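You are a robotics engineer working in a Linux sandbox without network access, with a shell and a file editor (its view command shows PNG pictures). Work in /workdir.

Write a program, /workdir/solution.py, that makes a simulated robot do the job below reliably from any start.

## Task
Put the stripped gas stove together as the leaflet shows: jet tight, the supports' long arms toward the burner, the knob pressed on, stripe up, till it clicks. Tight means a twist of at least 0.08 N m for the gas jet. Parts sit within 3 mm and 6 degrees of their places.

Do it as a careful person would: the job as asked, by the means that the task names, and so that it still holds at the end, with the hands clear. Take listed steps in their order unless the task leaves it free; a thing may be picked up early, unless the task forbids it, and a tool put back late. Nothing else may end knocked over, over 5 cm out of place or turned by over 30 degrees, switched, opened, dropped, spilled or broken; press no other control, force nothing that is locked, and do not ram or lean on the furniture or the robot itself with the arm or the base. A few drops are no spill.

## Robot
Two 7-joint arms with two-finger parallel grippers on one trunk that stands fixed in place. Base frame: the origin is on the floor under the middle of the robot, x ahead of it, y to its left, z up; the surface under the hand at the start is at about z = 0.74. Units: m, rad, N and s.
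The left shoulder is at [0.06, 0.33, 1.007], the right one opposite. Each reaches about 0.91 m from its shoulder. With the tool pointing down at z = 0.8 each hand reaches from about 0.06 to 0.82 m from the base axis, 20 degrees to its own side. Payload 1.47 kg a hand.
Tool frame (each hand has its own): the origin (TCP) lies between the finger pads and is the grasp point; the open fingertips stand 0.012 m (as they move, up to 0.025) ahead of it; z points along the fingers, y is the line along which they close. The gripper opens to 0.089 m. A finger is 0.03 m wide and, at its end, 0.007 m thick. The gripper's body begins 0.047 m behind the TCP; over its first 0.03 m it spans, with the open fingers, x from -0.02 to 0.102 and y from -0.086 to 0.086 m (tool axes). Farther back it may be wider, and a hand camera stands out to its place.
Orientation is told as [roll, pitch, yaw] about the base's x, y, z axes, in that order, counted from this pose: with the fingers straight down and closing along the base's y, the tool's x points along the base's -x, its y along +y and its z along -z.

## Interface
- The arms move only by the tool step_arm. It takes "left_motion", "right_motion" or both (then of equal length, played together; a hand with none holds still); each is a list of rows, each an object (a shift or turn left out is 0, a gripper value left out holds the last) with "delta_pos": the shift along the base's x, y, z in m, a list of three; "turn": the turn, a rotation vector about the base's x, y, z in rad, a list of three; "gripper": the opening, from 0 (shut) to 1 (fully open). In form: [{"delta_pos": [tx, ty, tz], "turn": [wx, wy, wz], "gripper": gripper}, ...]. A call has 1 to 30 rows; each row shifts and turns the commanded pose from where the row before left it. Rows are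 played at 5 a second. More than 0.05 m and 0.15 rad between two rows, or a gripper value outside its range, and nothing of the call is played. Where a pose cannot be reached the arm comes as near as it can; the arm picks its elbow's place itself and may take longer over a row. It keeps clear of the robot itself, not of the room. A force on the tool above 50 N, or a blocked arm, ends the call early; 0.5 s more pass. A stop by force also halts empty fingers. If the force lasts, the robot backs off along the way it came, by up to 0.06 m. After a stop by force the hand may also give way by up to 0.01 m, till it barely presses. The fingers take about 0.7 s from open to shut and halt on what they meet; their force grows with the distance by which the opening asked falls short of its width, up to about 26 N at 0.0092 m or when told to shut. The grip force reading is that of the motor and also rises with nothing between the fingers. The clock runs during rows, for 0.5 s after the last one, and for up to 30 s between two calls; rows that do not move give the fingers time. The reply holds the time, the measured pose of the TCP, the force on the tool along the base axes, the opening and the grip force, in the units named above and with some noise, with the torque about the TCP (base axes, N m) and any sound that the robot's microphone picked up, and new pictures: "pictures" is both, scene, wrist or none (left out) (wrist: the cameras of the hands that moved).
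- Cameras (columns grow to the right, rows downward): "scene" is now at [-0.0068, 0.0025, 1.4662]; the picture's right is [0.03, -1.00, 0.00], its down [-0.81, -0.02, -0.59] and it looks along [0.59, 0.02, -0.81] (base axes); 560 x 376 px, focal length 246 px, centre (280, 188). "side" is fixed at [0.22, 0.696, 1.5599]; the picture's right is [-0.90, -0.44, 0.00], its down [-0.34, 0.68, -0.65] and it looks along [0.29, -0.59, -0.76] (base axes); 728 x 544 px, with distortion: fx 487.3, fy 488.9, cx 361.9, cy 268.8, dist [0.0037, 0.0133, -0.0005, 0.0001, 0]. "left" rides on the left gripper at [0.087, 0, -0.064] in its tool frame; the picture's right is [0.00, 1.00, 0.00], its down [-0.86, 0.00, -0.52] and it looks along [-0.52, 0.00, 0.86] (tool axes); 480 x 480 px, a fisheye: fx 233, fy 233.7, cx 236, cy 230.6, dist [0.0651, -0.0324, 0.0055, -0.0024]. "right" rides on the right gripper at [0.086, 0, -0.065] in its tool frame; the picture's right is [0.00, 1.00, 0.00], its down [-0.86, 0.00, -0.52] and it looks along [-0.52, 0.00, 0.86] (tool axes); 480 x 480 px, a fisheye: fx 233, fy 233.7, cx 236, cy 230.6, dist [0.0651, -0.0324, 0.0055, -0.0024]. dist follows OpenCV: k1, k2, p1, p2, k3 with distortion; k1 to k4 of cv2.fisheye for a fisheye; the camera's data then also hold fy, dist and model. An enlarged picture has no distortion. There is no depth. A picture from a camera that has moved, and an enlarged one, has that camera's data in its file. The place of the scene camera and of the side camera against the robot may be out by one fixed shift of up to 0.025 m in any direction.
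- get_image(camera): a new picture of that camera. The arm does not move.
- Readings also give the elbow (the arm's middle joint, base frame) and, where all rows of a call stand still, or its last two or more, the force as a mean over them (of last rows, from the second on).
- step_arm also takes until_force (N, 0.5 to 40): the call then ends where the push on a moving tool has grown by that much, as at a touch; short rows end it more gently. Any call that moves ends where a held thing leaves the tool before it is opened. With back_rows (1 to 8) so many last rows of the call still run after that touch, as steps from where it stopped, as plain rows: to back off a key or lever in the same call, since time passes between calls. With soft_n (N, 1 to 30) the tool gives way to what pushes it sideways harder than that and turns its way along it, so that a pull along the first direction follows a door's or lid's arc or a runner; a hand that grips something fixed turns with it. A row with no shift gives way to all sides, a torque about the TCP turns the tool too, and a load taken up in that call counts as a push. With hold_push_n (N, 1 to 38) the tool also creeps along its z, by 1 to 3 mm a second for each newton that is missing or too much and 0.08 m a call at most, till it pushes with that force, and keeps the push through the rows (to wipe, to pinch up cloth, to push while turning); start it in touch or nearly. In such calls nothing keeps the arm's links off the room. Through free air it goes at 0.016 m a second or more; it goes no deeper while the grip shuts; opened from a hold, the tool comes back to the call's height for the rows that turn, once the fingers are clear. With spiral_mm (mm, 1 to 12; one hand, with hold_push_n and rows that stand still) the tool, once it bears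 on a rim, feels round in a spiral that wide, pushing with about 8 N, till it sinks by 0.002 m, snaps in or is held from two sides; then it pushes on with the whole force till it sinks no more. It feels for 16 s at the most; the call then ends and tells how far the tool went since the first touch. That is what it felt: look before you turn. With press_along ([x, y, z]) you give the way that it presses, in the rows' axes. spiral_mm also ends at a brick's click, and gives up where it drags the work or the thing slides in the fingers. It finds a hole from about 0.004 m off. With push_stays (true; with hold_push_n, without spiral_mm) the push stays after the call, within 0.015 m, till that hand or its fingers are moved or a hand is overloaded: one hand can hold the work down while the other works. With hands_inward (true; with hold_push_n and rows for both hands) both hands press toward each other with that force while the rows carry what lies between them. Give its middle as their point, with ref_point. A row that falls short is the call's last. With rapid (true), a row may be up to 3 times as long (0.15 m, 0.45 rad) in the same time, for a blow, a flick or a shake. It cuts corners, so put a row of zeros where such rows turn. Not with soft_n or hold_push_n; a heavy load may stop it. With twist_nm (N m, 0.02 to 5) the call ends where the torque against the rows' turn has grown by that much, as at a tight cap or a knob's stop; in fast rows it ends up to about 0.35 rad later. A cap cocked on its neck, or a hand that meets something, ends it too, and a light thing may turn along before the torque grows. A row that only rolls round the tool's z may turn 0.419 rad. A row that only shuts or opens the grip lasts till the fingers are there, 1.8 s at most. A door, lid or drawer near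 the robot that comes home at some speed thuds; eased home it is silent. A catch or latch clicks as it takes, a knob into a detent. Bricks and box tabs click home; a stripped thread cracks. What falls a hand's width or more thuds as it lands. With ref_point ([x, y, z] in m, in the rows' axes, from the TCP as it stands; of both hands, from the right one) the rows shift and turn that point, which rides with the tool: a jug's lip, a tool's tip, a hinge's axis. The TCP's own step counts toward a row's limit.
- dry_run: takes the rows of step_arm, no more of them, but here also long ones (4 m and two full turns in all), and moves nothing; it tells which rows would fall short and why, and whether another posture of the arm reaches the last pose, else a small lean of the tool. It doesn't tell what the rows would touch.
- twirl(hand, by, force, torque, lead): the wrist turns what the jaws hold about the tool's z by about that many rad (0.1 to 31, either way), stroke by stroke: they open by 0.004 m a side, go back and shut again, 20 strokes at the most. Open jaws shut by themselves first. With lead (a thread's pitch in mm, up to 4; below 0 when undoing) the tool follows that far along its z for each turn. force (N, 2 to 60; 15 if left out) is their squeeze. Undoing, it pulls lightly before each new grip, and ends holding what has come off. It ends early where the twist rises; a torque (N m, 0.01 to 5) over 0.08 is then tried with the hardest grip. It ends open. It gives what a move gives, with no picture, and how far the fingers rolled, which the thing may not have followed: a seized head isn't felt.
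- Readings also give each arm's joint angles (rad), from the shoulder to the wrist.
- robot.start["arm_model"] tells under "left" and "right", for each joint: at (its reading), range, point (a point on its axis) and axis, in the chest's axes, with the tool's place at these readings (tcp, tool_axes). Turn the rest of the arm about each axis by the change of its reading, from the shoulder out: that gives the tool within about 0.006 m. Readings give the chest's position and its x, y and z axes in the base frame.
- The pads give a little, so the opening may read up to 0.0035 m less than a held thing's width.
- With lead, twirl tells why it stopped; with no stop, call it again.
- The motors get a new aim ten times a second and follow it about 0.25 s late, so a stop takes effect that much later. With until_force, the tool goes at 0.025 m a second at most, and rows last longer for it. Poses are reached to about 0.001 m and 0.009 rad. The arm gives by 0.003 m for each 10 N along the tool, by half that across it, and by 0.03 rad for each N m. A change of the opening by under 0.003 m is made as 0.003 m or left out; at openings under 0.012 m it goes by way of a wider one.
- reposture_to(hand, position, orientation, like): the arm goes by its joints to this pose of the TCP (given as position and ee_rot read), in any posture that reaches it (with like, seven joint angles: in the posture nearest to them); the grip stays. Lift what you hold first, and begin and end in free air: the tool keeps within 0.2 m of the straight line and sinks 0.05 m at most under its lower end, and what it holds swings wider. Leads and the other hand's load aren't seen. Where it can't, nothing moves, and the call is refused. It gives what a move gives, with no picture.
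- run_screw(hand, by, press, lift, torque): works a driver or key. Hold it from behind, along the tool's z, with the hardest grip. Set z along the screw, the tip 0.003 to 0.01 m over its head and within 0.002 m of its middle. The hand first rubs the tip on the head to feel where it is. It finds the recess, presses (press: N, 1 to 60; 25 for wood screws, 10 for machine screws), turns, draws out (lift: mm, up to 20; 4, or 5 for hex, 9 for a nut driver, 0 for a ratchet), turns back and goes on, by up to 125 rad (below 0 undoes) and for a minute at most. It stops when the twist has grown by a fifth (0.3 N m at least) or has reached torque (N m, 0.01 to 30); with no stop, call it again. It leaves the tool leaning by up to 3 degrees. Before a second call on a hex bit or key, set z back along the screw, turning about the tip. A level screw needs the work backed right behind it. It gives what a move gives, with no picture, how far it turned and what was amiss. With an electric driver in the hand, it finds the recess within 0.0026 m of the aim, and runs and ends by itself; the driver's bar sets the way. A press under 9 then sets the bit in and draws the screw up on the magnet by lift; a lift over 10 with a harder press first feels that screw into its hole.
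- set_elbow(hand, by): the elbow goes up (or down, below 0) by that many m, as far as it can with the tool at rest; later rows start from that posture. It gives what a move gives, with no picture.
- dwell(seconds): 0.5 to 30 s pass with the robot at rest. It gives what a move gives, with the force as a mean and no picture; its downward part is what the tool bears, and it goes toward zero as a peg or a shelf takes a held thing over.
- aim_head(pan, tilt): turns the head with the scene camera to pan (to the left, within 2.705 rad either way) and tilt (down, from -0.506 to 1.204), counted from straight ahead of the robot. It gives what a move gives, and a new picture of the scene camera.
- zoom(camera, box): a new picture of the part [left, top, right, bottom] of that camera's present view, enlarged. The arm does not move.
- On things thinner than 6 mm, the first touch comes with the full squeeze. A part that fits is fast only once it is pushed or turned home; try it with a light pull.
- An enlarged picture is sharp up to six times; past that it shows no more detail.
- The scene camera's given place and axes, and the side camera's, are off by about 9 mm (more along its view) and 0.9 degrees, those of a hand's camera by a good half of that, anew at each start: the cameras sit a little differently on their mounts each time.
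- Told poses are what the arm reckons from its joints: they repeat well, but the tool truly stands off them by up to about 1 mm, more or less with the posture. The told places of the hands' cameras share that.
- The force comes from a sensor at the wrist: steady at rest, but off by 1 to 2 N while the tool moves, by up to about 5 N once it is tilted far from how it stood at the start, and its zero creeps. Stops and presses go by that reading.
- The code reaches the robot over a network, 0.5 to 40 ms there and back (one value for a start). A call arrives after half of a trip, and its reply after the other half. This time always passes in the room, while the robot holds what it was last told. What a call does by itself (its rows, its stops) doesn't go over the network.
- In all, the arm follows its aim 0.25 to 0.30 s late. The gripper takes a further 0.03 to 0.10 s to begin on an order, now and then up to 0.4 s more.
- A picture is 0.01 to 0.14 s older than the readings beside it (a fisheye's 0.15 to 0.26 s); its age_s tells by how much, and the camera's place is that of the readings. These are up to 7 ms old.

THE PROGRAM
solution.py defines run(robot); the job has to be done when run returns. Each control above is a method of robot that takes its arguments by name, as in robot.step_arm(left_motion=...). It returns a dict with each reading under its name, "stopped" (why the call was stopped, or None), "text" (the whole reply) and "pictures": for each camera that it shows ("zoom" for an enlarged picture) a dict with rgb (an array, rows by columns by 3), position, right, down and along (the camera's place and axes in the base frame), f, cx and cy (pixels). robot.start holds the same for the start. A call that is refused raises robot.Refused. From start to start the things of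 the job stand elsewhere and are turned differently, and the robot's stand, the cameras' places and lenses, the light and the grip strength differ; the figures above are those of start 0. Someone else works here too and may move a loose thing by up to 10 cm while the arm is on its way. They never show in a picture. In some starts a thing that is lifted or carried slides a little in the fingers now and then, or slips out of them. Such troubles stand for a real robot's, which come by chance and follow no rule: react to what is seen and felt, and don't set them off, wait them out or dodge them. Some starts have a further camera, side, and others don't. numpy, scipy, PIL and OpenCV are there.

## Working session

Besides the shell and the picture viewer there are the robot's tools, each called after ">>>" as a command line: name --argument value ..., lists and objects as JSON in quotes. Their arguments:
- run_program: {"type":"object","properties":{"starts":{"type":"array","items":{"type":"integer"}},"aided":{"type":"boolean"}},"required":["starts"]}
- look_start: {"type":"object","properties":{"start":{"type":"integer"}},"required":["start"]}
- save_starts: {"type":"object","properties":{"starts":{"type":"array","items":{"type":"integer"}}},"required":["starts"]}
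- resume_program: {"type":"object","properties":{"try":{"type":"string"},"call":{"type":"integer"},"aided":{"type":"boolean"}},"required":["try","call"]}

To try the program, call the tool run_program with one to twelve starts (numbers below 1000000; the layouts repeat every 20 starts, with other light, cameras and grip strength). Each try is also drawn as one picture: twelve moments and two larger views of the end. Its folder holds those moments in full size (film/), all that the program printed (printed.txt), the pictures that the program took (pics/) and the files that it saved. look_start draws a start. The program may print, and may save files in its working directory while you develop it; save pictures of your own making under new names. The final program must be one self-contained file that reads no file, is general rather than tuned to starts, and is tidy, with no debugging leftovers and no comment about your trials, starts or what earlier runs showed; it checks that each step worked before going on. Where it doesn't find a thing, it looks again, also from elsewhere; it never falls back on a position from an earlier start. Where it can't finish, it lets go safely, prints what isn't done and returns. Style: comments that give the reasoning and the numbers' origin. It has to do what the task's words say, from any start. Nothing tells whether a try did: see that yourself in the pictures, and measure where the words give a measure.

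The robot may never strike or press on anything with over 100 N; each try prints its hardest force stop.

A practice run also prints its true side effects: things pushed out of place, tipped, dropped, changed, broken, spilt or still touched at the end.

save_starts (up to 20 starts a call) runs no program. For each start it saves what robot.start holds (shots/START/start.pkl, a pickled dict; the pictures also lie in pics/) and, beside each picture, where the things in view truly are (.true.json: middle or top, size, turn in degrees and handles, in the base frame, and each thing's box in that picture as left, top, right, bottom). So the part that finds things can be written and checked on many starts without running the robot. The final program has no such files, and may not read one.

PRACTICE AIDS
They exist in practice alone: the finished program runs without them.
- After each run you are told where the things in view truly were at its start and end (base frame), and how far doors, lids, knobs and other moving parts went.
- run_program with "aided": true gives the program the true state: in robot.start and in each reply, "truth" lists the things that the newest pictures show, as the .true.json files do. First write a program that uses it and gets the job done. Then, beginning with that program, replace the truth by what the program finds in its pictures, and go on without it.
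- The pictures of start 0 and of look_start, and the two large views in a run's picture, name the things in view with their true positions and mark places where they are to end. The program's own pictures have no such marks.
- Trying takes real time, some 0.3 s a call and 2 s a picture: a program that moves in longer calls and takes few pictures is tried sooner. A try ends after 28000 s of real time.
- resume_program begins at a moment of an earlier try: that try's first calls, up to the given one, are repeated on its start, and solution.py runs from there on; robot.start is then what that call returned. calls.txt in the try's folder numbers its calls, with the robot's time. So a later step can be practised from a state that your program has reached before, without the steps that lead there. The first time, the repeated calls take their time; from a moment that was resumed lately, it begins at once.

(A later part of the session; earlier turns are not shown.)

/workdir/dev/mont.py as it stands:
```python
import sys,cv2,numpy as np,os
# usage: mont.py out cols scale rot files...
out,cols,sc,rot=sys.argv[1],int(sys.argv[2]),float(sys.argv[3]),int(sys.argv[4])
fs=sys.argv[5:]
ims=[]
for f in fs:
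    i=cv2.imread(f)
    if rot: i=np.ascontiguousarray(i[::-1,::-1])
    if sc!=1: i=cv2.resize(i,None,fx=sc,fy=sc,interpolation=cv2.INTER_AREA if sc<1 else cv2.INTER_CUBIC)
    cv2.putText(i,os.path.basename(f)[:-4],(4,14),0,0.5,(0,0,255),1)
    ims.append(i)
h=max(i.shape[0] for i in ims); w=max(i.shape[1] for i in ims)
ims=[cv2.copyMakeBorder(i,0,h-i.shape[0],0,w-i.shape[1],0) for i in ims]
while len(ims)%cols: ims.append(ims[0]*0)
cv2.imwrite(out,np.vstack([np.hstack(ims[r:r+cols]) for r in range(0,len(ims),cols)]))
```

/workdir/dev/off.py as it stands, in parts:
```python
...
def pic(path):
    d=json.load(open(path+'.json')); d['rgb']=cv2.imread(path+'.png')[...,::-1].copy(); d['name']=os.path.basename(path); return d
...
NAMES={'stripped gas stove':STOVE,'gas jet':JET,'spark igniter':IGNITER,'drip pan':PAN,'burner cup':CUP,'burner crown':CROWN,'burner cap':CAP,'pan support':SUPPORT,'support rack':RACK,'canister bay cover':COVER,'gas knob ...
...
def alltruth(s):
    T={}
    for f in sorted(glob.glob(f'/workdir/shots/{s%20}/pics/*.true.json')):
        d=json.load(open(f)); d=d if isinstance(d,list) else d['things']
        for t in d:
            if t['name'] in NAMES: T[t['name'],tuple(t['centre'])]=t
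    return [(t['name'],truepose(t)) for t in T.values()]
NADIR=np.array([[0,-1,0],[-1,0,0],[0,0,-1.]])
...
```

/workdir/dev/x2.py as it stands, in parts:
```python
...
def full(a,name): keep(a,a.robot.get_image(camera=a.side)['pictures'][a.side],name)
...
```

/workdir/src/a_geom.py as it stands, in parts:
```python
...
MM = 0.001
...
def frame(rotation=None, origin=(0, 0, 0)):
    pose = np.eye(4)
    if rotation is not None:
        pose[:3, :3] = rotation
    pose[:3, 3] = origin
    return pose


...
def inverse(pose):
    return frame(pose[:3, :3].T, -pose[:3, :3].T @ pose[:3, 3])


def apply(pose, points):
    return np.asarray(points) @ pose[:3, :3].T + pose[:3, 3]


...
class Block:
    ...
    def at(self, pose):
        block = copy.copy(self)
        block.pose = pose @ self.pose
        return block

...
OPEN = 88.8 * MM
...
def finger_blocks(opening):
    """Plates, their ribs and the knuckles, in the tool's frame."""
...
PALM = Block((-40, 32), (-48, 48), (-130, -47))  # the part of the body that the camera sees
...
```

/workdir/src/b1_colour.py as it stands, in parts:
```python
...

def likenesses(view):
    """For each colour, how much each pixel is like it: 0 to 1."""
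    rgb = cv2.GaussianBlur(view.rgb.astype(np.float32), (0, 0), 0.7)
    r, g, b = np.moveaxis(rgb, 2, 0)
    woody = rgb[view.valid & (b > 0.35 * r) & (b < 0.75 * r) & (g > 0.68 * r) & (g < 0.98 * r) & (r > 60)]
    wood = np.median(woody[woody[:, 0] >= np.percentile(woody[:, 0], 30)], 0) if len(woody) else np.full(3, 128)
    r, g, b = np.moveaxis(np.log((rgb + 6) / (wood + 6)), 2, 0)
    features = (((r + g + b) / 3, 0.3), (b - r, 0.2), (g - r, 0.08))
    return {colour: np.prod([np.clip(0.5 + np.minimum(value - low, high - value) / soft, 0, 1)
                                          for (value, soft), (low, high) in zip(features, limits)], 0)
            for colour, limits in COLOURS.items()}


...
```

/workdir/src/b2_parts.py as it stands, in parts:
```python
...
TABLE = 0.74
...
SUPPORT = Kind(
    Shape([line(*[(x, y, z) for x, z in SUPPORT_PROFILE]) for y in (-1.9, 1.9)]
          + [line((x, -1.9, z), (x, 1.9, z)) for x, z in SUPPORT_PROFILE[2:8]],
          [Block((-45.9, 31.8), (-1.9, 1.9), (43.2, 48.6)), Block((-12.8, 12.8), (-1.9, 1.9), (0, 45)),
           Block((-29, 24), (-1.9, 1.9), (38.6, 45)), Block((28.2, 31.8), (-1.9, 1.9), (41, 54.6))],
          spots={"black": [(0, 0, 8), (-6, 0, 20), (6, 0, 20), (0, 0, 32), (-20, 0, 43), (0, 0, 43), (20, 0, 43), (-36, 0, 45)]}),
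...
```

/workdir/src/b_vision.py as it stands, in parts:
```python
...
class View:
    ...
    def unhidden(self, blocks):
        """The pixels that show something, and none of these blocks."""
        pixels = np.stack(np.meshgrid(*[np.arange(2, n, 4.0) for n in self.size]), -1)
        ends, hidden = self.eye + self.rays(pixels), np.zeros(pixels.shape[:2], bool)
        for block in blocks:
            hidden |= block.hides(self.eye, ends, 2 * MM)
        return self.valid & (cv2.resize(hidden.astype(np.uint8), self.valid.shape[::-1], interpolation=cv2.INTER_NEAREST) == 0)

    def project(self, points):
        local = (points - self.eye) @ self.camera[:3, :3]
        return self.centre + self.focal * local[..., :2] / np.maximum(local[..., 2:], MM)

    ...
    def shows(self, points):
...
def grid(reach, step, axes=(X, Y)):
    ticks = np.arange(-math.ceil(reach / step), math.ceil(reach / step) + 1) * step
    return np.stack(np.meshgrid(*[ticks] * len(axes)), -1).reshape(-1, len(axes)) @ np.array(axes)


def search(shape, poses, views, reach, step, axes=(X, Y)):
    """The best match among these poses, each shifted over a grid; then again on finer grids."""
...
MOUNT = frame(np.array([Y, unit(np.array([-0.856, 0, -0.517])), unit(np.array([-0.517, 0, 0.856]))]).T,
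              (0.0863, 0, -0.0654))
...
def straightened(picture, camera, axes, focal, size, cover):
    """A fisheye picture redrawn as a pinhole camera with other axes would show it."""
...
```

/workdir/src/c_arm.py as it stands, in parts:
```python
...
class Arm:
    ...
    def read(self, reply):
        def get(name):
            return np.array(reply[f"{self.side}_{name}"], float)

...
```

View /workdir/view/m.png

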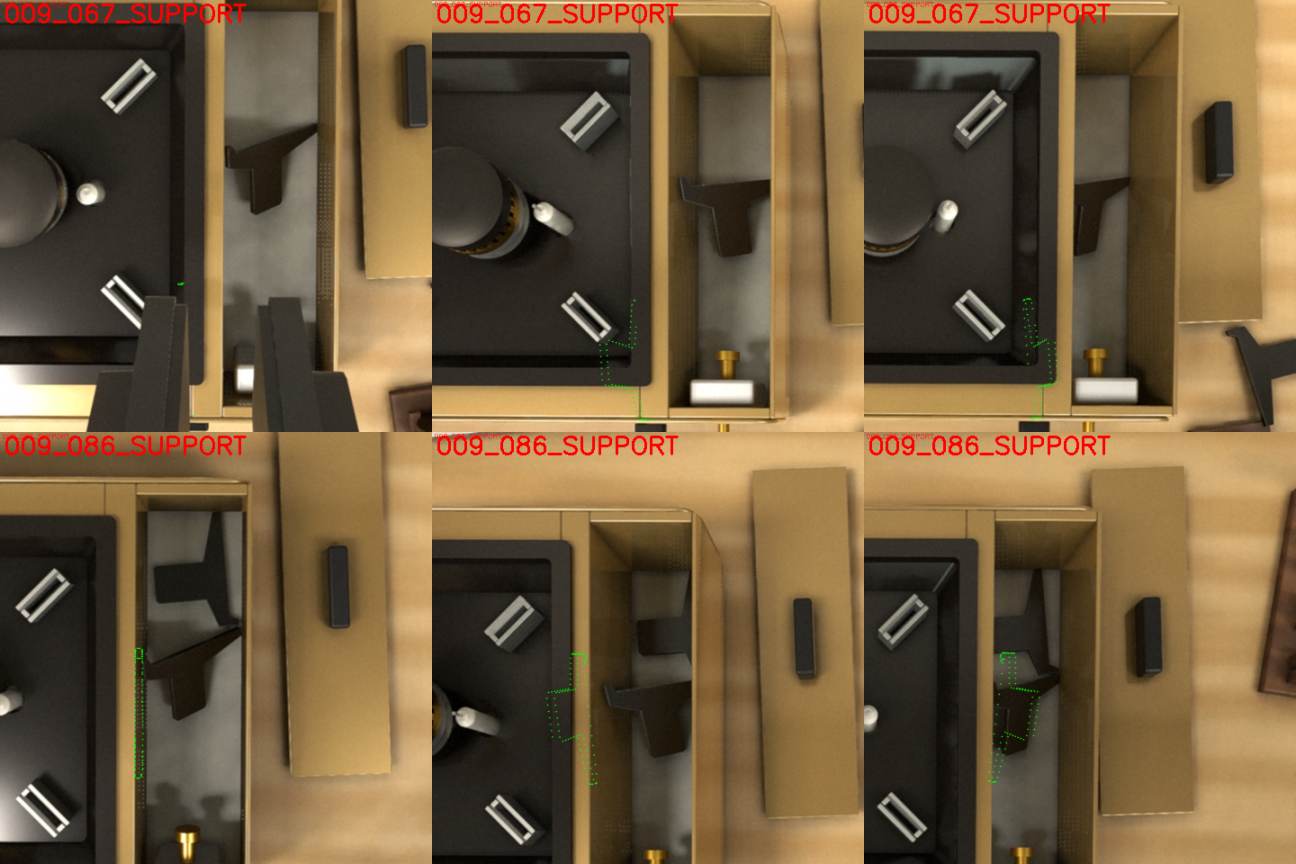

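```bash
cd /workdir; grep -E "PAN|travel" runs/029_start5002/log.txt | head -60 | cut -c1-170; ls runs/029_start5002/pics | grep -v zoom | grep png | head -20; python3 -c "
import cv2; print(cv2.__version__, hasattr(cv2,'createLineSegmentDetector'))
import importlib
for m in ('mujoco','pybullet','numba','pyflakes'): print(m, importlib.util.find_spec(m) is not None)"
```

```text
[9 12] travel left [ 360.1  300.  1080.2] q [ 0.14 -1.07  0.01  2.68 -0.08  1.01  0.17] err 0.2
[18 19] travel left [ 299.8  500.  1080.2] q [-0.94 -0.97  0.02  2.6   0.45  1.22 -1.02] err 0.3
[22 25] travel right [ 359.7 -250.3 1080.1] q [ 0.36 -1.01  0.01  2.65 -0.21  1.02  0.44] err 0.4
[28 32] travel right [ 300.3 -449.9 1079.9] q [-0.74 -1.14  0.    2.67  0.36  1.22 -0.8 ] err 0.3
[32 39] travel left [ 500.4  160.2 1080.2] q [ 0.44 -0.37  0.    2.27 -0.3   0.79  0.61] err 0.5
[50 49] travel left [ 330.2  459.6 1079.7] q [-0.68 -1.01  0.01  2.63  0.36  1.12 -0.77] err 0.5
[72 56] travel left [ 299.5  499.9 1080.1] q [-0.72 -0.99 -0.12  2.61  0.29  1.15 -0.87] err 0.5
[76 62] travel right [ 329.9 -170.1 1080.1] q [ 0.76 -0.93  0.01  2.59 -0.39  1.11  0.88] err 0.2
[90 71] travel right [ 560.2 -149.9 1080.2] q [ 0.66 -0.18 -0.23  2.08 -0.35  0.78  0.61] err 0.3
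[96 79] travel right [ 300.5 -449.4 1079.9] q [-0.74 -1.13  0.    2.67  0.37  1.23 -0.8 ] err 0.8
[99 82] travel left [ 220.3  380.1 1080.2] q [-0.75 -1.58 -0.04  2.74  0.31  1.58 -0.69] err 0.4
[102 82]  fit 034_PAN 0.11 (142.8 193.0 740.1 | -0.0 0.0 -154.0) d [1.12 0.15 0.06] T [0.614, 0.499, 0.754] y85.0 t0 z0.74
[104 82]  fit 035_PAN 0.03 (72.0 -29.6 740.0 | 0.0 0.0 -82.4) d [-2.08  0.84 -0.02] T [0.614, 0.499, 0.754] y85.0 t0 z0.74
[106 82]  fit 036_PAN 0.08 (61.9 195.2 740.0 | -0.0 -0.0 -31.2) d [ 0.09  0.05 -0.02] T [0.614, 0.499, 0.754] y85.0 t0 z0.74
[116 96] travel left [ 549.9  419.9 1080.2] q [-0.21 -0.3  -0.01  2.23  0.16  0.71 -0.31] err 0.2
[119 96]  fit 043_PAN 0.07 (787.4 785.5 739.9 | -0.0 0.0 11.0) d [ 0.86  1.86 -0.05] T [0.614, 0.499, 0.754] y85.0 t0 z0.74
[121 96]  fit 044_PAN 0.16 (830.0 838.9 740.1 | 0.0 -0.0 37.7) d [ 0.51 -0.55  0.1 ] T [0.614, 0.499, 0.754] y85.0 t0 z0.74
[123 96]  fit 045_PAN 0.11 (703.9 790.2 739.9 | -0.0 0.0 96.3) d [ 0.13  0.21 -0.05] T [0.614, 0.499, 0.754] y85.0 t0 z0.74
[133 109] travel left [ 300.2  499.9 1080.3] q [-0.94 -0.98  0.02  2.6   0.45  1.22 -1.02] err 0.4
[137 114] travel right [ 419.8 -380.2 1080.1] q [-0.18 -0.81 -0.01  2.57  0.11  0.86 -0.23] err 0.3
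[140 114]  fit 052_PAN 0.17 (475.0 -626.8 740.0 | 0.0 -0.0 -38.4) d [ 0.24 -0.06  0.03] T [0.614, 0.499, 0.754] y85.0 t0 z0.74
[142 114]  fit 053_PAN 0.11 (426.7 -512.5 740.0 | 0.0 0.0 -114.1) d [ 0.31  0.37 -0.05] T [0.614, 0.499, 0.754] y85.0 t0 z0.74
[144 114]  fit 054_PAN 0.09 (545.1 -683.1 740.2 | -0.0 -0.0 -79.1) d [-0.05 -0.12  0.22] T [0.614, 0.499, 0.754] y85.0 t0 z0.74
[154 129] travel right [ 580.3    0.2 1080.2] q [ 0.62  0.15  0.04  1.7  -0.41  0.91  0.85] err 0.4
[157 129]  fit 061_PAN 0.16 (592.0 381.0 740.0 | 0.0 -0.0 88.6) d [ 0.14  0.52 -0.01] T [0.614, 0.499, 0.754] y85.0 t0 z0.74
[159 129]  fit 062_PAN 0.18 (709.7 377.1 740.0 | -0.0 0.0 121.8) d [ 1.47  0.84 -0.01] T [0.614, 0.499, 0.754] y85.0 t0 z0.74
[161 129]  fit 063_PAN 0.16 (745.1 364.8 740.0 | 0.0 0.0 92.7) d [ 0.18 -0.54 -0.01] T [0.614, 0.499, 0.754] y85.0 t0 z0.74
[165 144] travel right [ 300.2 -450.2 1079.8] q [-0.74 -1.13 -0.    2.67  0.36  1.22 -0.81] err 0.3
[169 152] travel left [ 620.2  240.1 1080. ] q [ 0.17 -0.07  0.01  2.   -0.14  0.7   0.27] err 0.2
[172 152]  fit 064_PAN 0.14 (564.6 577.9 740.0 | 0.0 0.0 63.0) d [ 1.18 -0.79 -0.05] T [0.614, 0.499, 0.754] y85.0 t0 z0.74
[174 152]  fit 065_PAN 0.21 (513.3 510.8 740.0 | -0.0 0.0 -134.9) d [-0.38  0.08  0.03] T [0.614, 0.499, 0.754] y85.0 t0 z0.74
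[176 152]  fit 066_PAN 0.12 (811.3 612.9 740.0 | -0.0 -0.0 93.9) d [0.69 0.52 0.03] T [0.614, 0.499, 0.754] y85.0 t0 z0.74
[186 168] travel left [ 199.7  550.2 1079.9] q [-1.4  -0.92 -0.05  2.53  0.48  1.46 -1.47] err 0.4
[189 168]  fit 073_PAN 0.18 (172.2 349.7 740.0 | 0.0 0.0 -134.9) d [ 0.35 -0.75 -0.03] T [0.614, 0.499, 0.754] y85.0 t0 z0.74
[191 168]  fit 074_PAN 0.10 (147.9 241.9 740.0 | 0.0 0.0 31.3) d [-0.21  0.62 -0.02] T [0.614, 0.499, 0.754] y85.0 t0 z0.74
[193 168]  fit 075_PAN 0.18 (625.7 654.0 740.0 | -0.0 0.0 -22.6) d [-0.43 -0.13 -0.05] T [0.614, 0.499, 0.754] y85.0 t0 z0.74
[203 180] travel left [ 299.8  499.8 1079.9] q [-0.94 -0.98  0.02  2.6   0.46  1.22 -1.03] err 0.3
[207 189] travel right [ 200.3    0.  1080.2] q [ 1.42 -0.51  0.05  2.28 -0.5   1.34  1.58] err 0.4
[210 189]  fit 082_PAN 0.09 (200.4 48.6 740.0 | 0.0 -0.0 -13.4) d [-0.52  0.55  0.01] T [0.614, 0.499, 0.754] y85.0 t0 z0.74
[212 189]  fit 083_PAN 0.12 (194.5 -56.3 740.0 | -0.0 0.0 102.5) d [ 0.3   0.5  -0.04] T [0.614, 0.499, 0.754] y85.0 t0 z0.74
[214 189]  fit 084_PAN 0.08 (232.2 -87.6 739.9 | 0.0 -0.0 173.5) d [-0.06  1.46 -0.08] T [0.614, 0.499, 0.754] y85.0 t0 z0.74
[219 206] travel right [ 639.6 -299.8 1080.5] q [ 0.07 -0.03 -0.01  1.96 -0.04  0.69  0.09] err 0.7
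[222 206]  fit 086_PAN 0.16 (493.1 -666.1 740.1 | -0.0 0.0 95.8) d [-0.06 -0.52  0.05] T [0.614, 0.499, 0.754] y85.0 t0 z0.74
[224 206]  fit 087_PAN 0.23 (448.2 -643.8 740.0 | 0.0 0.0 -118.3) d [ 0.63 -1.38  0.01] T [0.614, 0.499, 0.754] y85.0 t0 z0.74
[226 206]  fit 088_PAN 0.16 (586.1 -691.4 740.1 | -0.0 0.0 43.9) d [-0.08 -0.32  0.07] T [0.614, 0.499, 0.754] y85.0 t0 z0.74
[233 219] travel right [ 332.5 -159.2 1080.2] q [ 0.75 -0.89  0.03  2.57 -0.38  1.09  0.89] err 0.2
[241 227] travel right [ 300.1 -450.  1080.2] q [-0.74 -1.13 -0.    2.67  0.36  1.23 -0.8 ] err 0.2
[245 234] travel left [ 340.   229.9 1080.3] q [ 0.49 -1.05  0.01  2.66 -0.26  1.07  0.57] err 0.3
[250 239] travel left [ 340.2  -30.2 1080.2] q [ 1.06 -0.28  0.05  2.13 -0.51  1.1   1.3 ] err 0.3
[254 243] travel left [ 479.8  100.4 1079.7] q [ 0.88 -0.33 -0.24  2.21 -0.5   0.89  0.89] err 0.5
[255 243]  examine 096_PAN 0.23 (369.6 128.5 742.9 | 5.1 89.0 4.1) 45s [([0.614, 0.499, 0.754], 0)]
[259 281] travel left [ 300.1  499.7 1080.3] q [-0.94 -0.97  0.01  2.6   0.46  1.22 -1.02] err 0.4
[263 290] travel right [ 340.1  102.2 1080. ] q [ 1.12 -0.06  0.06  1.9  -0.53  1.14  1.37] err 0.3
[267 295] travel right [ 339.8 -157.4 1079.8] q [ 1.02 -0.87 -0.16  2.54 -0.57  1.17  1.04] err 0.3
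[271 298] travel right [ 479.6  -27.5 1080. ] q [ 1.02 -0.17 -0.25  2.05 -0.51  0.92  1.01] err 0.4
[272 298]  examine 097_PAN 0.12 (470.7 17.3 757.1 | -4.5 -118.8 -130.6) 70s [([0.614, 0.499, 0.754], 0)]
[276 336] travel right [ 299.9 -449.7 1079.7] q [-0.74 -1.13  0.    2.67  0.36  1.23 -0.8 ] err 0.4
[280 344] travel left [ 212.7  230.1 1079.8] q [ 1.2  -1.4   0.03  2.69 -0.45  1.64  1.13] err 0.3
[284 349] travel left [ 212.4  -30.4 1079.6] q [ 1.13 -0.42  0.28  2.21 -0.43  1.26  1.5 ] err 0.6
[288 352] travel left [ 352.2  100.3 1080.2] q [ 1.01 -0.66 -0.1   2.43 -0.53  1.1   1.1 ] err 0.5
000_left.png
000_right.png
000_scene.png
000_side.png
039_left.png
059_left.png
087_right.png
103_right.png
104_right.png
114_left.png
133_left.png
157_right.png
176_right.png
194_left.png
213_left.png
236_right.png
249_right.png
278_left.png
283_left.png
287_left.png
4.12.0 TrueTraceback (most recent call last):
  File "<string>", line 4, in <module>
    for m in ('mujoco','pybullet','numba','pyflakes'): print(m, importlib.util.find_spec(m) is not None)
                                                                ^^^^^^^^^^^^^^
AttributeError: module 'importlib' has no attribute 'util'
```

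```bash
cd /workdir; pip list 2>/dev/null | head -40; python3 dev/mont.py view/m.png 3 0.9 0 runs/029_start5002/pics/039_left.png runs/029_start5002/pics/059_left.png runs/029_start5002/pics/133_left.png
```

```text
(no output)
```

View /workdir/view/m.png

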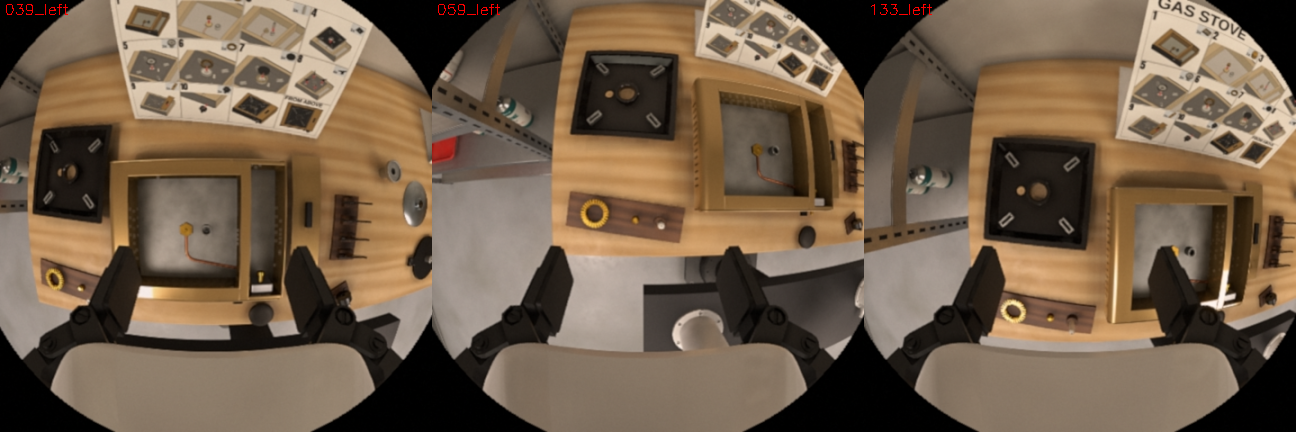

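```bash
cd /workdir; export OMP_NUM_THREADS=1; cat runs/029_start5002/pics/133_left.json | head -c 900; echo; ls dev; tail -30 dev/off.py | cut -c1-250
```

```text
{"position": [0.5928, 0.4201, 1.1802], "right": [-0.0002, -1.0, -0.0009], "down": [-0.9999, 0.0002, 0.0158], "along": [-0.0158, 0.0009, -0.9999], "f": 233.0, "cx": 236.0, "cy": 230.6, "fy": 233.7, "dist": [0.0651, -0.0324, 0.0055, -0.0024], "model": "fisheye", "age_s": 0.204}
cal0.pkl
e1.py
e2.py
e3.py
e4.py
e5.py
e6.py
e7.py
h.py
h2.py
inj.py
j1.py
j2.py
k1.py
k2.py
k3.py
k4.py
k5.py
low.sh
m1.py
m2.py
m3.py
m4.py
m5.py
m6.py
m7.py
m8.py
meas.py
mk.sh
mkdev.sh
mont.py
off.py
q5.pkl
q6.pkl
q7.pkl
sum.sh
t1.py
t10.py
t11.py
t12.py
t13.py
t14.py
t15.py
t16.py
t17.py
t18.py
t2.py
t20.py
t21.py
t22.py
t23.py
t24.py
t25.py
t26.py
t3.py
t4.py
t5.py
t6.py
t7.py
t8.py
t9.py
t_ik.py
tr.sh
x2.py
xlib.py
    p=flat(*t['centre'][:2],t['foot_top_z'][0],math.radians(t['yaw'])); n=t['name']
    if n=='stripped gas stove': p=p@shift(-0.021,0.0058)
    if n=='pan support': p=p@shift(0.007)
    if n=='gas knob': p=p@shift(0,0.0135); p[2,3]=t['centre'][2]
    if n=='leaflet': p=p@shift(0,-0.0965)
    return p
def alltruth(s):
    T={}
    for f in sorted(glob.glob(f'/workdir/shots/{s%20}/pics/*.true.json')):
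        d=json.load(open(f)); d=d if isinstance(d,list) else d['things']
        for t in d:
            if t['name'] in NAMES: T[t['name'],tuple(t['centre'])]=t
    return [(t['name'],truepose(t)) for t in T.values()]
NADIR=np.array([[0,-1,0],[-1,0,0],[0,0,-1.]])
def surveyview(d,name,f=260,size=760):
    p=pic(d+'/'+name); T=toolof(p)
    v=straightened(p,T@mount(d,p['hand']),NADIR,f,size,handcover(T,OPEN)); v.name=d[-3:]+name; v.tool=T; return v
def runtruth(d):
    T={}
    for t in pickle.load(open(d+'/allt.pkl','rb'))+pickle.load(open(d+'/start.pkl','rb'))['truth']:
        if t['name'] in NAMES: T[t['name'],tuple(t['centre'])]=t
    return [(t['name'],truepose(t)) for t in T.values()]
def loadfit(f):
    n,pose,p,spread,a,k,vs,tr=pickle.load(open(f,'rb')); views=[]
    for png,cam,fo,c,cov,valid in vs:
        bl=[]
        for bp,h,co in cov:
            b=Block((0,1),(0,1),(0,1)); b.pose,b.half,b.corner=bp,h,co; bl.append(b)
        v=View(cv2.imdecode(png,1),cam,fo,c,bl); v.valid=np.unpackbits(valid)[:v.valid.size].reshape(v.valid.shape).astype(bool); v.name=f.split('/')[-2][-3:]+f.split('/')[-1][1:-4]; views.append(v)
    return dict(kind=n,start=pose,pose=p,views=views,truth=tr,spread=spread,a=a)
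```

```bash
cd /workdir; export OMP_NUM_THREADS=1; grep -n "NAMES" dev/off.py | head -3 | cut -c1-400; cat > dev/t27.py <<'E'
"colour scores at the true poses in survey pictures"
import sys,re
exec(open('/workdir/dev/off.py').read())
for f in('c_arm','d_bench'): exec(open('/workdir/src/%s.py'%f).read())
def wide(f):
    p=pic(f[:-4]); cam=frame(np.array([p['right'],p['down'],p['along']]).T,p['position'])
    if cam[2,2]>-0.99 or cam[2,3]<1.15: return None
    v=straightened(p,cam,NADIR,260,760,[b.at(cam@inverse(MOUNT)) for b in finger_blocks(OPEN)+[PALM]]); v.name=p['name']; return v
if __name__=='__main__':
  for d in sys.argv[1:]:
    s=int(re.search(r'start(\d+)',d).group(1)); T=alltruth(s)
    fs=[f for f in sorted(glob.glob(d+'/pics/*_left.png')+glob.glob(d+'/pics/*_right.png')) if '/000' not in f]
    V=[v for v in map(wide,fs[:int(os.environ.get('N',4))]) if v]
    for v in V:
        L=likenesses(v); free=v.unhidden(v.cover); out=[]
        for n,p in T:
            k=NAMES[n] if isinstance(NAMES[n],Kind) else globals()[NAMES[n]]
            if k is SUPPORT or (os.environ.get('K') and k is not globals()[os.environ['K']]): continue
            if np.abs(p[:2,3]-v.eye[:2]).max()>0.25+k.shape.radius: continue
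            r=[]
            for c,sp in k.shape.spots.items():
                P=apply(p,sp); px=v.project(P).astype(int).clip(0,759); f=free[px[:,1],px[:,0]]
                r.append('%s %.2f'%(c,(L[c][px[:,1],px[:,0]]*f).sum()/max(f.sum(),0.8*len(P))))
                if os.environ.get('V'): print(c,v.rgb[px[:,1],px[:,0]].tolist(),L[c][px[:,1],px[:,0]])
            out.append(n[-7:]+':'+' '.join(r))
        print(d[-9:],v.name,' | '.join(out))
E
K=PAN N=6 python3 dev/t27.py runs/029_start5002; V=1 K=PAN N=2 python3 dev/t27.py runs/029_start5002
```

```text
97:NAMES={'stripped gas stove':STOVE,'gas jet':JET,'spark igniter':IGNITER,'drip pan':PAN,'burner cup':CUP,'burner crown':CROWN,'burner cap':CAP,'pan support':SUPPORT,'support rack':RACK,'canister bay cover':COVER,'gas knob':KNOB,'leaflet':LEAFLET}
110:            if t['name'] in NAMES: T[t['name'],tuple(t['centre'])]=t
119:        if t['name'] in NAMES: T[t['name'],tuple(t['centre'])]=t
start5002 039_left rip pan:black 0.46 bench 0.64
start5002 059_left rip pan:black 0.33 bench 0.39
start5002 087_right 
start5002 103_right 
start5002 104_right 
start5002 114_left rip pan:black 0.19 bench 0.50
black [[35, 28, 24], [31, 25, 21], [32, 24, 21], [30, 24, 20], [30, 24, 19], [28, 22, 19], [29, 23, 19], [32, 26, 21], [34, 28, 22], [23, 17, 13], [27, 20, 16], [27, 23, 19], [57, 40, 25], [30, 24, 20], [54, 39, 24], [26, 21, 16], [54, 38, 22], [25, 18, 13], [83, 60, 37], [106, 81, 53], [102, 77, 51], [120, 91, 61], [141, 110, 78], [136, 101, 65]] [0.94 0.89 0.44 0.72 0.82 0.83 0.75 0.99 1.   0.44 0.33 1.   0.   0.81 0.   0.87 0.   0.18 0.   0.   0.   0.   0.   0.  ]
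bench [[59, 42, 25], [124, 99, 72], [138, 105, 72], [122, 94, 66], [57, 41, 24], [38, 25, 12], [127, 90, 52], [195, 152, 105], [127, 89, 51], [195, 150, 102], [158, 119, 75], [163, 126, 86]] [0.67 1.   1.   1.   0.44 0.   0.02 1.   0.   1.   0.62 1.  ]
start5002 039_left rip pan:black 0.46 bench 0.64
black [[36, 30, 24], [41, 35, 28], [45, 37, 32], [44, 36, 30], [43, 35, 29], [43, 35, 28], [42, 36, 29], [41, 33, 27], [46, 36, 28], [43, 36, 29], [45, 38, 31], [44, 38, 31], [40, 32, 25], [45, 36, 29], [42, 34, 28], [43, 33, 26], [44, 37, 30], [41, 32, 23], [35, 27, 19], [50, 33, 15], [43, 28, 16], [34, 24, 15], [38, 26, 14], [37, 24, 11]] [0.54 0.68 0.61 0.55 0.44 0.46 0.98 0.37 0.   0.59 0.78 0.89 0.17 0.1  0.29 0.   0.58 0.   0.   0.   0.   0.   0.   0.  ]
bench [[155, 120, 84], [152, 112, 72], [149, 109, 67], [159, 123, 82], [152, 114, 71], [101, 74, 47], [176, 132, 85], [151, 109, 69], [165, 125, 78], [160, 118, 75], [150, 106, 64], [178, 137, 88]] [0.91 0.43 0.19 0.76 0.32 0.36 0.41 0.23 0.33 0.29 0.   0.5 ]
start5002 059_left rip pan:black 0.33 bench 0.39
```

```bash
cd /workdir; export OMP_NUM_THREADS=1; cp -r src src_v3; cat > dev/t28.py <<'E'
"best colour product at the true poses, over the first survey pictures of each run"
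import sys,re
src=open('/workdir/dev/t27.py').read().split("if __name__")[0]; exec(src)
def one(d):
    s=int(re.search(r'start(\d+)',d).group(1)); T=alltruth(s)
    fs=[f for f in sorted(glob.glob(d+'/pics/*_left.png')+glob.glob(d+'/pics/*_right.png')) if '/000' not in f and int(os.path.basename(f).split('_')[0])<135]
    V=[v for v in map(wide,fs) if v][:5]; best={}
    for v in V:
        L=likenesses(v); free=v.unhidden(v.cover)
        for n,p in T:
            k=NAMES[n]
            if k is SUPPORT or np.abs(p[:2,3]-v.eye[:2]).max()>0.25+k.shape.radius: continue
            top=0
            for o in grid(0.006,0.003):
                r=1
                for c,sp in k.shape.spots.items():
                    P=apply(p,sp)+o; px=v.project(P).astype(int).clip(0,759); f=free[px[:,1],px[:,0]]
                    r*=(L[c][px[:,1],px[:,0]]*f).sum()/max(f.sum(),0.8*len(P))
                top=max(top,r)
            best[n]=max(best.get(n,0),top)
    return '%-14s'%d[5:]+' '.join('%4.2f'%best.get(n,-1) for n in NAMES if NAMES[n] is not SUPPORT)
import multiprocessing
print(' '*14+' '.join(n[-4:] for n in NAMES if NAMES[n] is not SUPPORT))
with multiprocessing.get_context('fork').Pool(2) as P: print('\n'.join(P.map(one,sys.argv[1:],1)))
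E
time python3 dev/t28.py runs/021* runs/022* runs/025* runs/027* runs/028* runs/029* | tee view/col_before.txt
```

```text
              tove  jet iter  pan  cup rown  cap rack over knob flet
021_start120  1.00 1.00 0.79 1.00 -1.00 1.00 1.00 1.00 1.00 0.77 -1.00
021_start121  1.00 1.00 0.68 1.00 1.00 0.30 1.00 -1.00 1.00 0.86 -1.00
021_start122  1.00 1.00 0.75 1.00 1.00 0.99 0.75 1.00 1.00 1.00 -1.00
021_start123  1.00 1.00 0.82 0.97 -1.00 1.00 0.89 0.88 1.00 0.84 -1.00
022_start124  1.00 1.00 0.75 0.73 0.91 0.97 0.79 -1.00 1.00 0.75 -1.00
022_start125  0.84 0.96 0.58 0.67 0.10 0.82 0.99 0.78 1.00 0.80 -1.00
022_start126  1.00 1.00 0.80 0.87 1.00 1.00 0.99 -1.00 1.00 0.88 -1.00
022_start127  1.00 1.00 0.67 1.00 1.00 0.99 0.98 0.83 1.00 0.99 -1.00
022_start128  1.00 1.00 0.75 0.94 1.00 0.94 1.00 0.89 1.00 1.00 -1.00
022_start129  1.00 1.00 0.82 1.00 1.00 1.00 0.99 0.89 1.00 1.00 -1.00
022_start140  1.00 1.00 0.77 0.96 -1.00 1.00 0.76 1.00 1.00 0.95 -1.00
022_start141  1.00 1.00 0.76 1.00 1.00 0.85 0.98 -1.00 1.00 1.00 -1.00
025_start200  1.00 1.00 0.77 1.00 -1.00 1.00 1.00 0.96 1.00 0.73 -1.00
027_start211  1.00 0.89 0.66 1.00 -1.00 0.22 -1.00 1.00 1.00 0.00 -1.00
028_start1010 1.00 1.00 0.83 1.00 -1.00 1.00 0.97 0.92 1.00 0.80 -1.00
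028_start12   0.94 1.00 0.77 0.79 1.00 1.00 0.98 0.88 1.00 0.80 -1.00
028_start13   1.00 1.00 0.94 0.92 1.00 0.99 0.79 0.98 1.00 0.93 -1.00
028_start2011 1.00 0.59 0.65 1.00 1.00 0.16 0.98 1.00 1.00 0.53 -1.00
029_start1018 1.00 1.00 0.77 0.99 -1.00 0.97 0.96 1.00 1.00 0.80 -1.00
029_start5002 1.00 0.90 0.29 0.38 1.00 0.91 0.57 1.00 1.00 0.80 -1.00
029_start5005 1.00 1.00 0.82 0.95 1.00 0.89 1.00 0.90 1.00 0.83 -1.00
029_start5008 1.00 1.00 0.81 0.99 1.00 1.00 0.93 0.92 1.00 0.93 -1.00
029_start5009 1.00 1.00 0.86 1.00 1.00 1.00 0.99 0.87 1.00 0.92 -1.00
029_start5016 1.00 1.00 0.81 0.99 1.00 1.00 1.00 0.92 1.00 0.95 -1.00
real	0m11.464s
user	0m20.719s
sys	0m0.727s
```

```bash
cd /workdir; export OMP_NUM_THREADS=1; python3 - <<'E'
import re
p='/workdir/src/b1_colour.py'; s=open(p).read()
old=s[s.index('def likenesses'):s.index('    r, g, b = np.moveaxis(np.log')]
new='''def likenesses(view):
    """For each colour, how much each pixel is like it: 0 to 1."""
    rgb = cv2.GaussianBlur(view.rgb.astype(np.float32), (0, 0), 0.7)
    # In warm light the floor and the hand look woody too, so only the bench's middle is sampled.
    pixels = apply(np.eye(4), grid(0.5, 4 * MM)) 
    r, g, b = np.moveaxis(rgb, 2, 0)
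    woody = rgb[view.valid & (b > 0.35 * r) & (b < 0.75 * r) & (g > 0.68 * r) & (g < 0.98 * r) & (r > 60)]
'''
new='''def likenesses(view):
    """For each colour, how much each pixel is like it: 0 to 1."""
    rgb = cv2.GaussianBlur(view.rgb.astype(np.float32), (0, 0), 0.7)
    # In warm light the floor and the hand look woody too, so only the bench's middle is sampled.
    points = grid(0.5, 4 * MM) * [0.6, 1, 0] + [0.6, 0, TABLE]
    columns, rows = view.project(points[view.shows(points)]).astype(int).T
    r, g, b = rgb[rows, columns].T
    woody = rgb[rows, columns][(b > 0.35 * r) & (b < 0.75 * r) & (g > 0.68 * r) & (g < 0.98 * r) & (r > 60)]
    wood = np.median(woody[woody[:, 0] >= np.percentile(woody[:, 0], 30)], 0) if len(woody) else np.full(3, 128)
'''
s=s.replace(old,new); open(p,'w').write(s)
E
python3 dev/t28.py runs/021* runs/022* runs/025* runs/027* runs/028* runs/029*
```

```text
              tove  jet iter  pan  cup rown  cap rack over knob flet
021_start120  1.00 1.00 0.80 1.00 -1.00 1.00 1.00 1.00 1.00 0.78 -1.00
021_start121  1.00 1.00 0.68 1.00 1.00 0.23 1.00 -1.00 1.00 0.86 -1.00
021_start122  1.00 1.00 0.73 1.00 1.00 0.98 0.74 1.00 1.00 1.00 -1.00
021_start123  1.00 1.00 0.83 0.98 -1.00 1.00 0.90 0.90 1.00 0.84 -1.00
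022_start124  1.00 1.00 0.83 0.86 0.93 1.00 0.80 -1.00 1.00 0.77 -1.00
022_start125  0.81 0.95 0.58 0.67 0.04 0.78 0.99 0.78 1.00 0.80 -1.00
022_start126  1.00 1.00 0.78 0.88 1.00 0.99 0.99 -1.00 1.00 0.90 -1.00
022_start127  1.00 1.00 0.65 1.00 1.00 0.99 0.97 0.84 1.00 0.98 -1.00
022_start128  1.00 1.00 0.73 0.93 1.00 0.93 0.99 0.90 1.00 0.99 -1.00
022_start129  1.00 1.00 0.82 1.00 1.00 1.00 0.99 0.89 1.00 1.00 -1.00
022_start140  1.00 1.00 0.78 0.97 -1.00 1.00 0.76 1.00 1.00 0.95 -1.00
022_start141  1.00 1.00 0.76 1.00 1.00 0.84 0.97 -1.00 1.00 1.00 -1.00
025_start200  1.00 1.00 0.78 1.00 -1.00 1.00 1.00 0.96 1.00 0.73 -1.00
027_start211  1.00 0.79 0.70 1.00 -1.00 0.20 -1.00 1.00 1.00 0.00 -1.00
028_start1010 1.00 1.00 0.83 1.00 -1.00 1.00 0.97 0.92 1.00 0.80 -1.00
028_start12   0.94 1.00 0.75 0.79 1.00 0.99 0.98 0.88 1.00 0.80 -1.00
028_start13   1.00 1.00 0.95 0.92 1.00 0.98 0.81 0.98 1.00 0.93 -1.00
028_start2011 1.00 0.48 0.60 1.00 1.00 0.11 0.96 0.99 1.00 0.52 -1.00
029_start1018 1.00 1.00 0.73 0.98 -1.00 0.96 0.96 1.00 1.00 0.80 -1.00
029_start5002 1.00 1.00 0.70 0.94 1.00 0.99 0.67 1.00 1.00 0.80 -1.00
029_start5005 1.00 1.00 0.80 0.96 1.00 0.83 1.00 0.90 1.00 0.83 -1.00
029_start5008 1.00 1.00 0.72 0.99 1.00 1.00 0.93 0.93 1.00 0.93 -1.00
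029_start5009 1.00 1.00 0.86 1.00 1.00 1.00 0.99 0.87 1.00 0.92 -1.00
029_start5016 1.00 1.00 0.81 0.99 1.00 0.97 1.00 0.92 1.00 0.97 -1.00
```

```bash
cd /workdir; export OMP_NUM_THREADS=1; grep -h "scores" runs/02[2-9]*/log.txt | cut -c1-230 | sed "s/'//g"; V=1 K=CROWN N=5 python3 dev/t27.py runs/028_start2011 | cut -c1-420;  V=1 K=CUP N=5 python3 dev/t27.py runs/022_start125 | cut -c1-420
```

```text
[76 70] scores {stove: 0.89, leaflet: 0.84, drip pan: 0.75, cover: 0.81, rack: 0.66, knob: 0.73, crown: 0.64, cup: 0.88, cap: 0.91, igniter: 0.66, jet: 0.92, support: 0.0}
[123 140] scores {stove: 0.89, leaflet: 0.79, drip pan: 0.83, cover: 0.75, rack: 0.69, knob: 0.71, crown: 0.6, cup: 0.89, cap: 0.96, igniter: 0.7, jet: 0.87, support: 0.0}
[72 70] scores {stove: 0.86, leaflet: 0.89, drip pan: 0.74, cover: 0.85, rack: 0.86, knob: 0.68, crown: 0.54, cup: 0.84, cap: 0.94, igniter: 0.73, jet: 0.93, support: 0.0}
[73 69] scores {stove: 0.81, leaflet: 0.79, drip pan: 0.68, cover: 0.76, rack: 0.72, knob: 0.68, crown: 0.58, cup: 0.91, cap: 0.89, igniter: 0.72, jet: 0.93, support: 0.0}
[76 70] scores {stove: 0.9, leaflet: 0.69, drip pan: 0.84, cover: 0.79, rack: 0.65, knob: 0.55, crown: 0.53, cup: 0.93, cap: 0.94, igniter: 0.65, jet: 0.92, support: 0.0}
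[70 68] scores {stove: 0.87, leaflet: 0.91, drip pan: 0.79, cover: 0.72, rack: 0.67, knob: 0.65, crown: 0.62, cup: 0.92, cap: 0.87, igniter: 0.83, jet: 0.89, support: 0.0}
[75 71] scores {stove: 0.85, leaflet: 0.85, drip pan: 0.7, cover: 0.78, rack: 0.78, knob: 0.56, crown: 0.68, cup: 0.86, cap: 0.9, igniter: 0.67, jet: 0.97, support: 0.0}
[96 102] scores {stove: 0.88, leaflet: 0.73, drip pan: 0.72, cover: 0.79, rack: 0.62, knob: 0.7, crown: 0.47, cup: 0.9, cap: 0.82, igniter: 0.69, jet: 0.87, support: 0.0}
[74 69] scores {stove: 0.82, leaflet: 0.84, drip pan: 0.69, cover: 0.82, rack: 0.83, knob: 0.6, crown: 0.65, cup: 0.93, cap: 0.98, igniter: 0.69, jet: 0.95, support: 0.0}
[73 74] scores {stove: 0.74, leaflet: 0.81, drip pan: 0.72, cover: 0.64, rack: 0.57, knob: 0.62, crown: 0.8, cup: 0.69, cap: 0.84, igniter: 0.63, jet: 0.75, support: 0.0}
[87 89] scores {stove: 0.88, leaflet: 0.88, drip pan: 0.83, cover: 0.95, rack: 0.89, knob: 0.7, crown: 0.7, cup: 0.88, cap: 0.88, igniter: 0.56, jet: 0.93, support: 0.0}
[78 78] scores {stove: 0.85, leaflet: 0.82, drip pan: 0.81, cover: 0.76, rack: 0.76, knob: 0.69, crown: 0.78, cup: 0.85, cap: 0.92, igniter: 0.75, jet: 0.94, support: 0.0}
[75 77] scores {stove: 0.88, leaflet: 0.68, drip pan: 0.81, cover: 0.81, rack: 0.81, knob: 0.7, crown: 0.75, cup: 0.85, cap: 0.91, igniter: 0.77, jet: 0.89, support: 0.0}
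[75 81] scores {stove: 0.84, leaflet: 0.87, drip pan: 0.87, cover: 0.9, rack: 0.88, knob: 0.76, crown: 0.7, cup: 0.85, cap: 0.84, igniter: 0.86, jet: 0.95, support: 0.0}
[87 94] scores {stove: 0.89, leaflet: 0.73, drip pan: 0.83, cover: 0.91, rack: 0.85, knob: 0.69, crown: 0.64, cup: 0.85, cap: 0.84, igniter: 0.55, jet: 0.94, support: 0.0}
[78 74] scores {stove: 0.88, leaflet: 0.77, drip pan: 0.86, cover: 0.82, rack: 0.74, knob: 0.6, crown: 0.73, cup: 0.88, cap: 0.92, igniter: 0.76, jet: 0.92, support: 0.0}
[415 749] scores {stove: 0.96, leaflet: 0.77, drip pan: 0.0, cover: 0.85, rack: 0.8, knob: 0.6, crown: 0.64, cup: 0.86, cap: 0.89, igniter: 0.43, jet: 0.89, support: 0.0}
[77 71] scores {stove: 0.9, leaflet: 0.85, drip pan: 0.84, cover: 0.71, rack: 0.8, knob: 0.7, crown: 0.54, cup: 0.91, cap: 0.95, igniter: 0.79, jet: 0.93, support: 0.0}
[70 69] scores {stove: 0.85, leaflet: 0.73, drip pan: 0.79, cover: 0.75, rack: 0.66, knob: 0.72, crown: 0.66, cup: 0.93, cap: 0.93, igniter: 0.68, jet: 0.89, support: 0.0}
[70 68] scores {stove: 0.9, leaflet: 0.89, drip pan: 0.79, cover: 0.72, rack: 0.75, knob: 0.68, crown: 0.67, cup: 0.93, cap: 0.91, igniter: 0.82, jet: 0.87, support: 0.0}
[78 74] scores {stove: 0.86, leaflet: 0.83, drip pan: 0.72, cover: 0.75, rack: 0.71, knob: 0.67, crown: 0.62, cup: 0.81, cap: 0.92, igniter: 0.81, jet: 0.95, support: 0.0}
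start2011 039_left 
start2011 040_left 
start2011 042_left 
brass [[255, 240, 148], [209, 190, 111], [153, 134, 72], [112, 97, 48], [150, 135, 76], [22, 19, 15], [23, 21, 17], [29, 26, 19], [31, 28, 22], [34, 30, 24], [29, 22, 11], [156, 136, 87], [214, 195, 111], [242, 218, 134]] [0. 0. 0. 0. 0. 0. 0. 0. 0. 0. 0. 0. 0. 0.]
bench [[78, 65, 60], [55, 49, 42], [35, 30, 22], [73, 63, 57], [66, 52, 42], [55, 39, 20], [94, 78, 65], [24, 22, 17], [19, 17, 13], [32, 28, 22], [161, 137, 104], [85, 71, 63]] [0.26 0.18 0.53 0.15 1.   1.   0.91 0.   0.06 0.3  0.93 0.45]
start2011 054_left r crown:brass 0.00 bench 0.39
start2011 066_right 
grey [[93, 94, 84], [26, 21, 16], [87, 85, 78], [123, 118, 105], [103, 89, 70], [86, 82, 73], [89, 85, 78], [74, 73, 64], [97, 92, 85], [101, 98, 86], [102, 81, 51], [104, 83, 52], [105, 82, 51], [111, 95, 69]] [1.   0.06 1.   1.   0.62 1.   1.   1.   1.   1.   0.   0.   0.   0.24]
black [[100, 98, 87]] [0.]
bench [[112, 90, 60], [106, 101, 87], [95, 92, 81], [111, 85, 53], [121, 97, 62], [106, 81, 50], [160, 153, 133], [170, 167, 150], [127, 115, 93], [119, 94, 60]] [1.   0.   0.   1.   1.   1.   0.   0.   0.02 1.  ]
_start125 039_left ner cup:grey 0.64 black 0.00 bench 0.50
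grey [[104, 101, 89], [29, 27, 19], [95, 95, 85], [129, 123, 109], [110, 94, 75], [92, 89, 81], [95, 91, 82], [86, 78, 71], [98, 96, 84], [108, 103, 89], [108, 86, 56], [103, 81, 49], [113, 89, 54], [118, 98, 71]] [1.   0.26 1.   1.   0.61 1.   1.   1.   1.   1.   0.   0.   0.   0.13]
black [[103, 101, 90]] [0.]
bench [[122, 97, 65], [116, 109, 95], [102, 99, 87], [117, 90, 55], [128, 103, 67], [113, 88, 53], [170, 164, 143], [180, 177, 158], [136, 123, 97], [124, 99, 62]] [1.   0.   0.   1.   1.   1.   0.   0.   0.04 1.  ]
_start125 040_left ner cup:grey 0.64 black 0.00 bench 0.50
grey [[101, 99, 90], [27, 26, 18], [99, 97, 86], [125, 120, 107], [107, 93, 71], [89, 87, 78], [91, 88, 79], [79, 75, 67], [98, 94, 85], [101, 97, 84], [99, 76, 45], [101, 76, 47], [110, 86, 53], [114, 95, 66]] [1.   0.3  1.   1.   0.63 1.   1.   1.   1.   1.   0.   0.   0.   0.05]
black [[104, 101, 92]] [0.]
bench [[119, 97, 65], [110, 103, 90], [100, 94, 85], [115, 88, 55], [125, 99, 63], [111, 84, 54], [159, 152, 133], [174, 170, 150], [134, 119, 94], [121, 94, 59]] [1.   0.   0.   1.   1.   1.   0.   0.   0.16 1.  ]
_start125 042_left ner cup:grey 0.64 black 0.00 bench 0.52
_start125 056_left 
_start125 072_right 
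```

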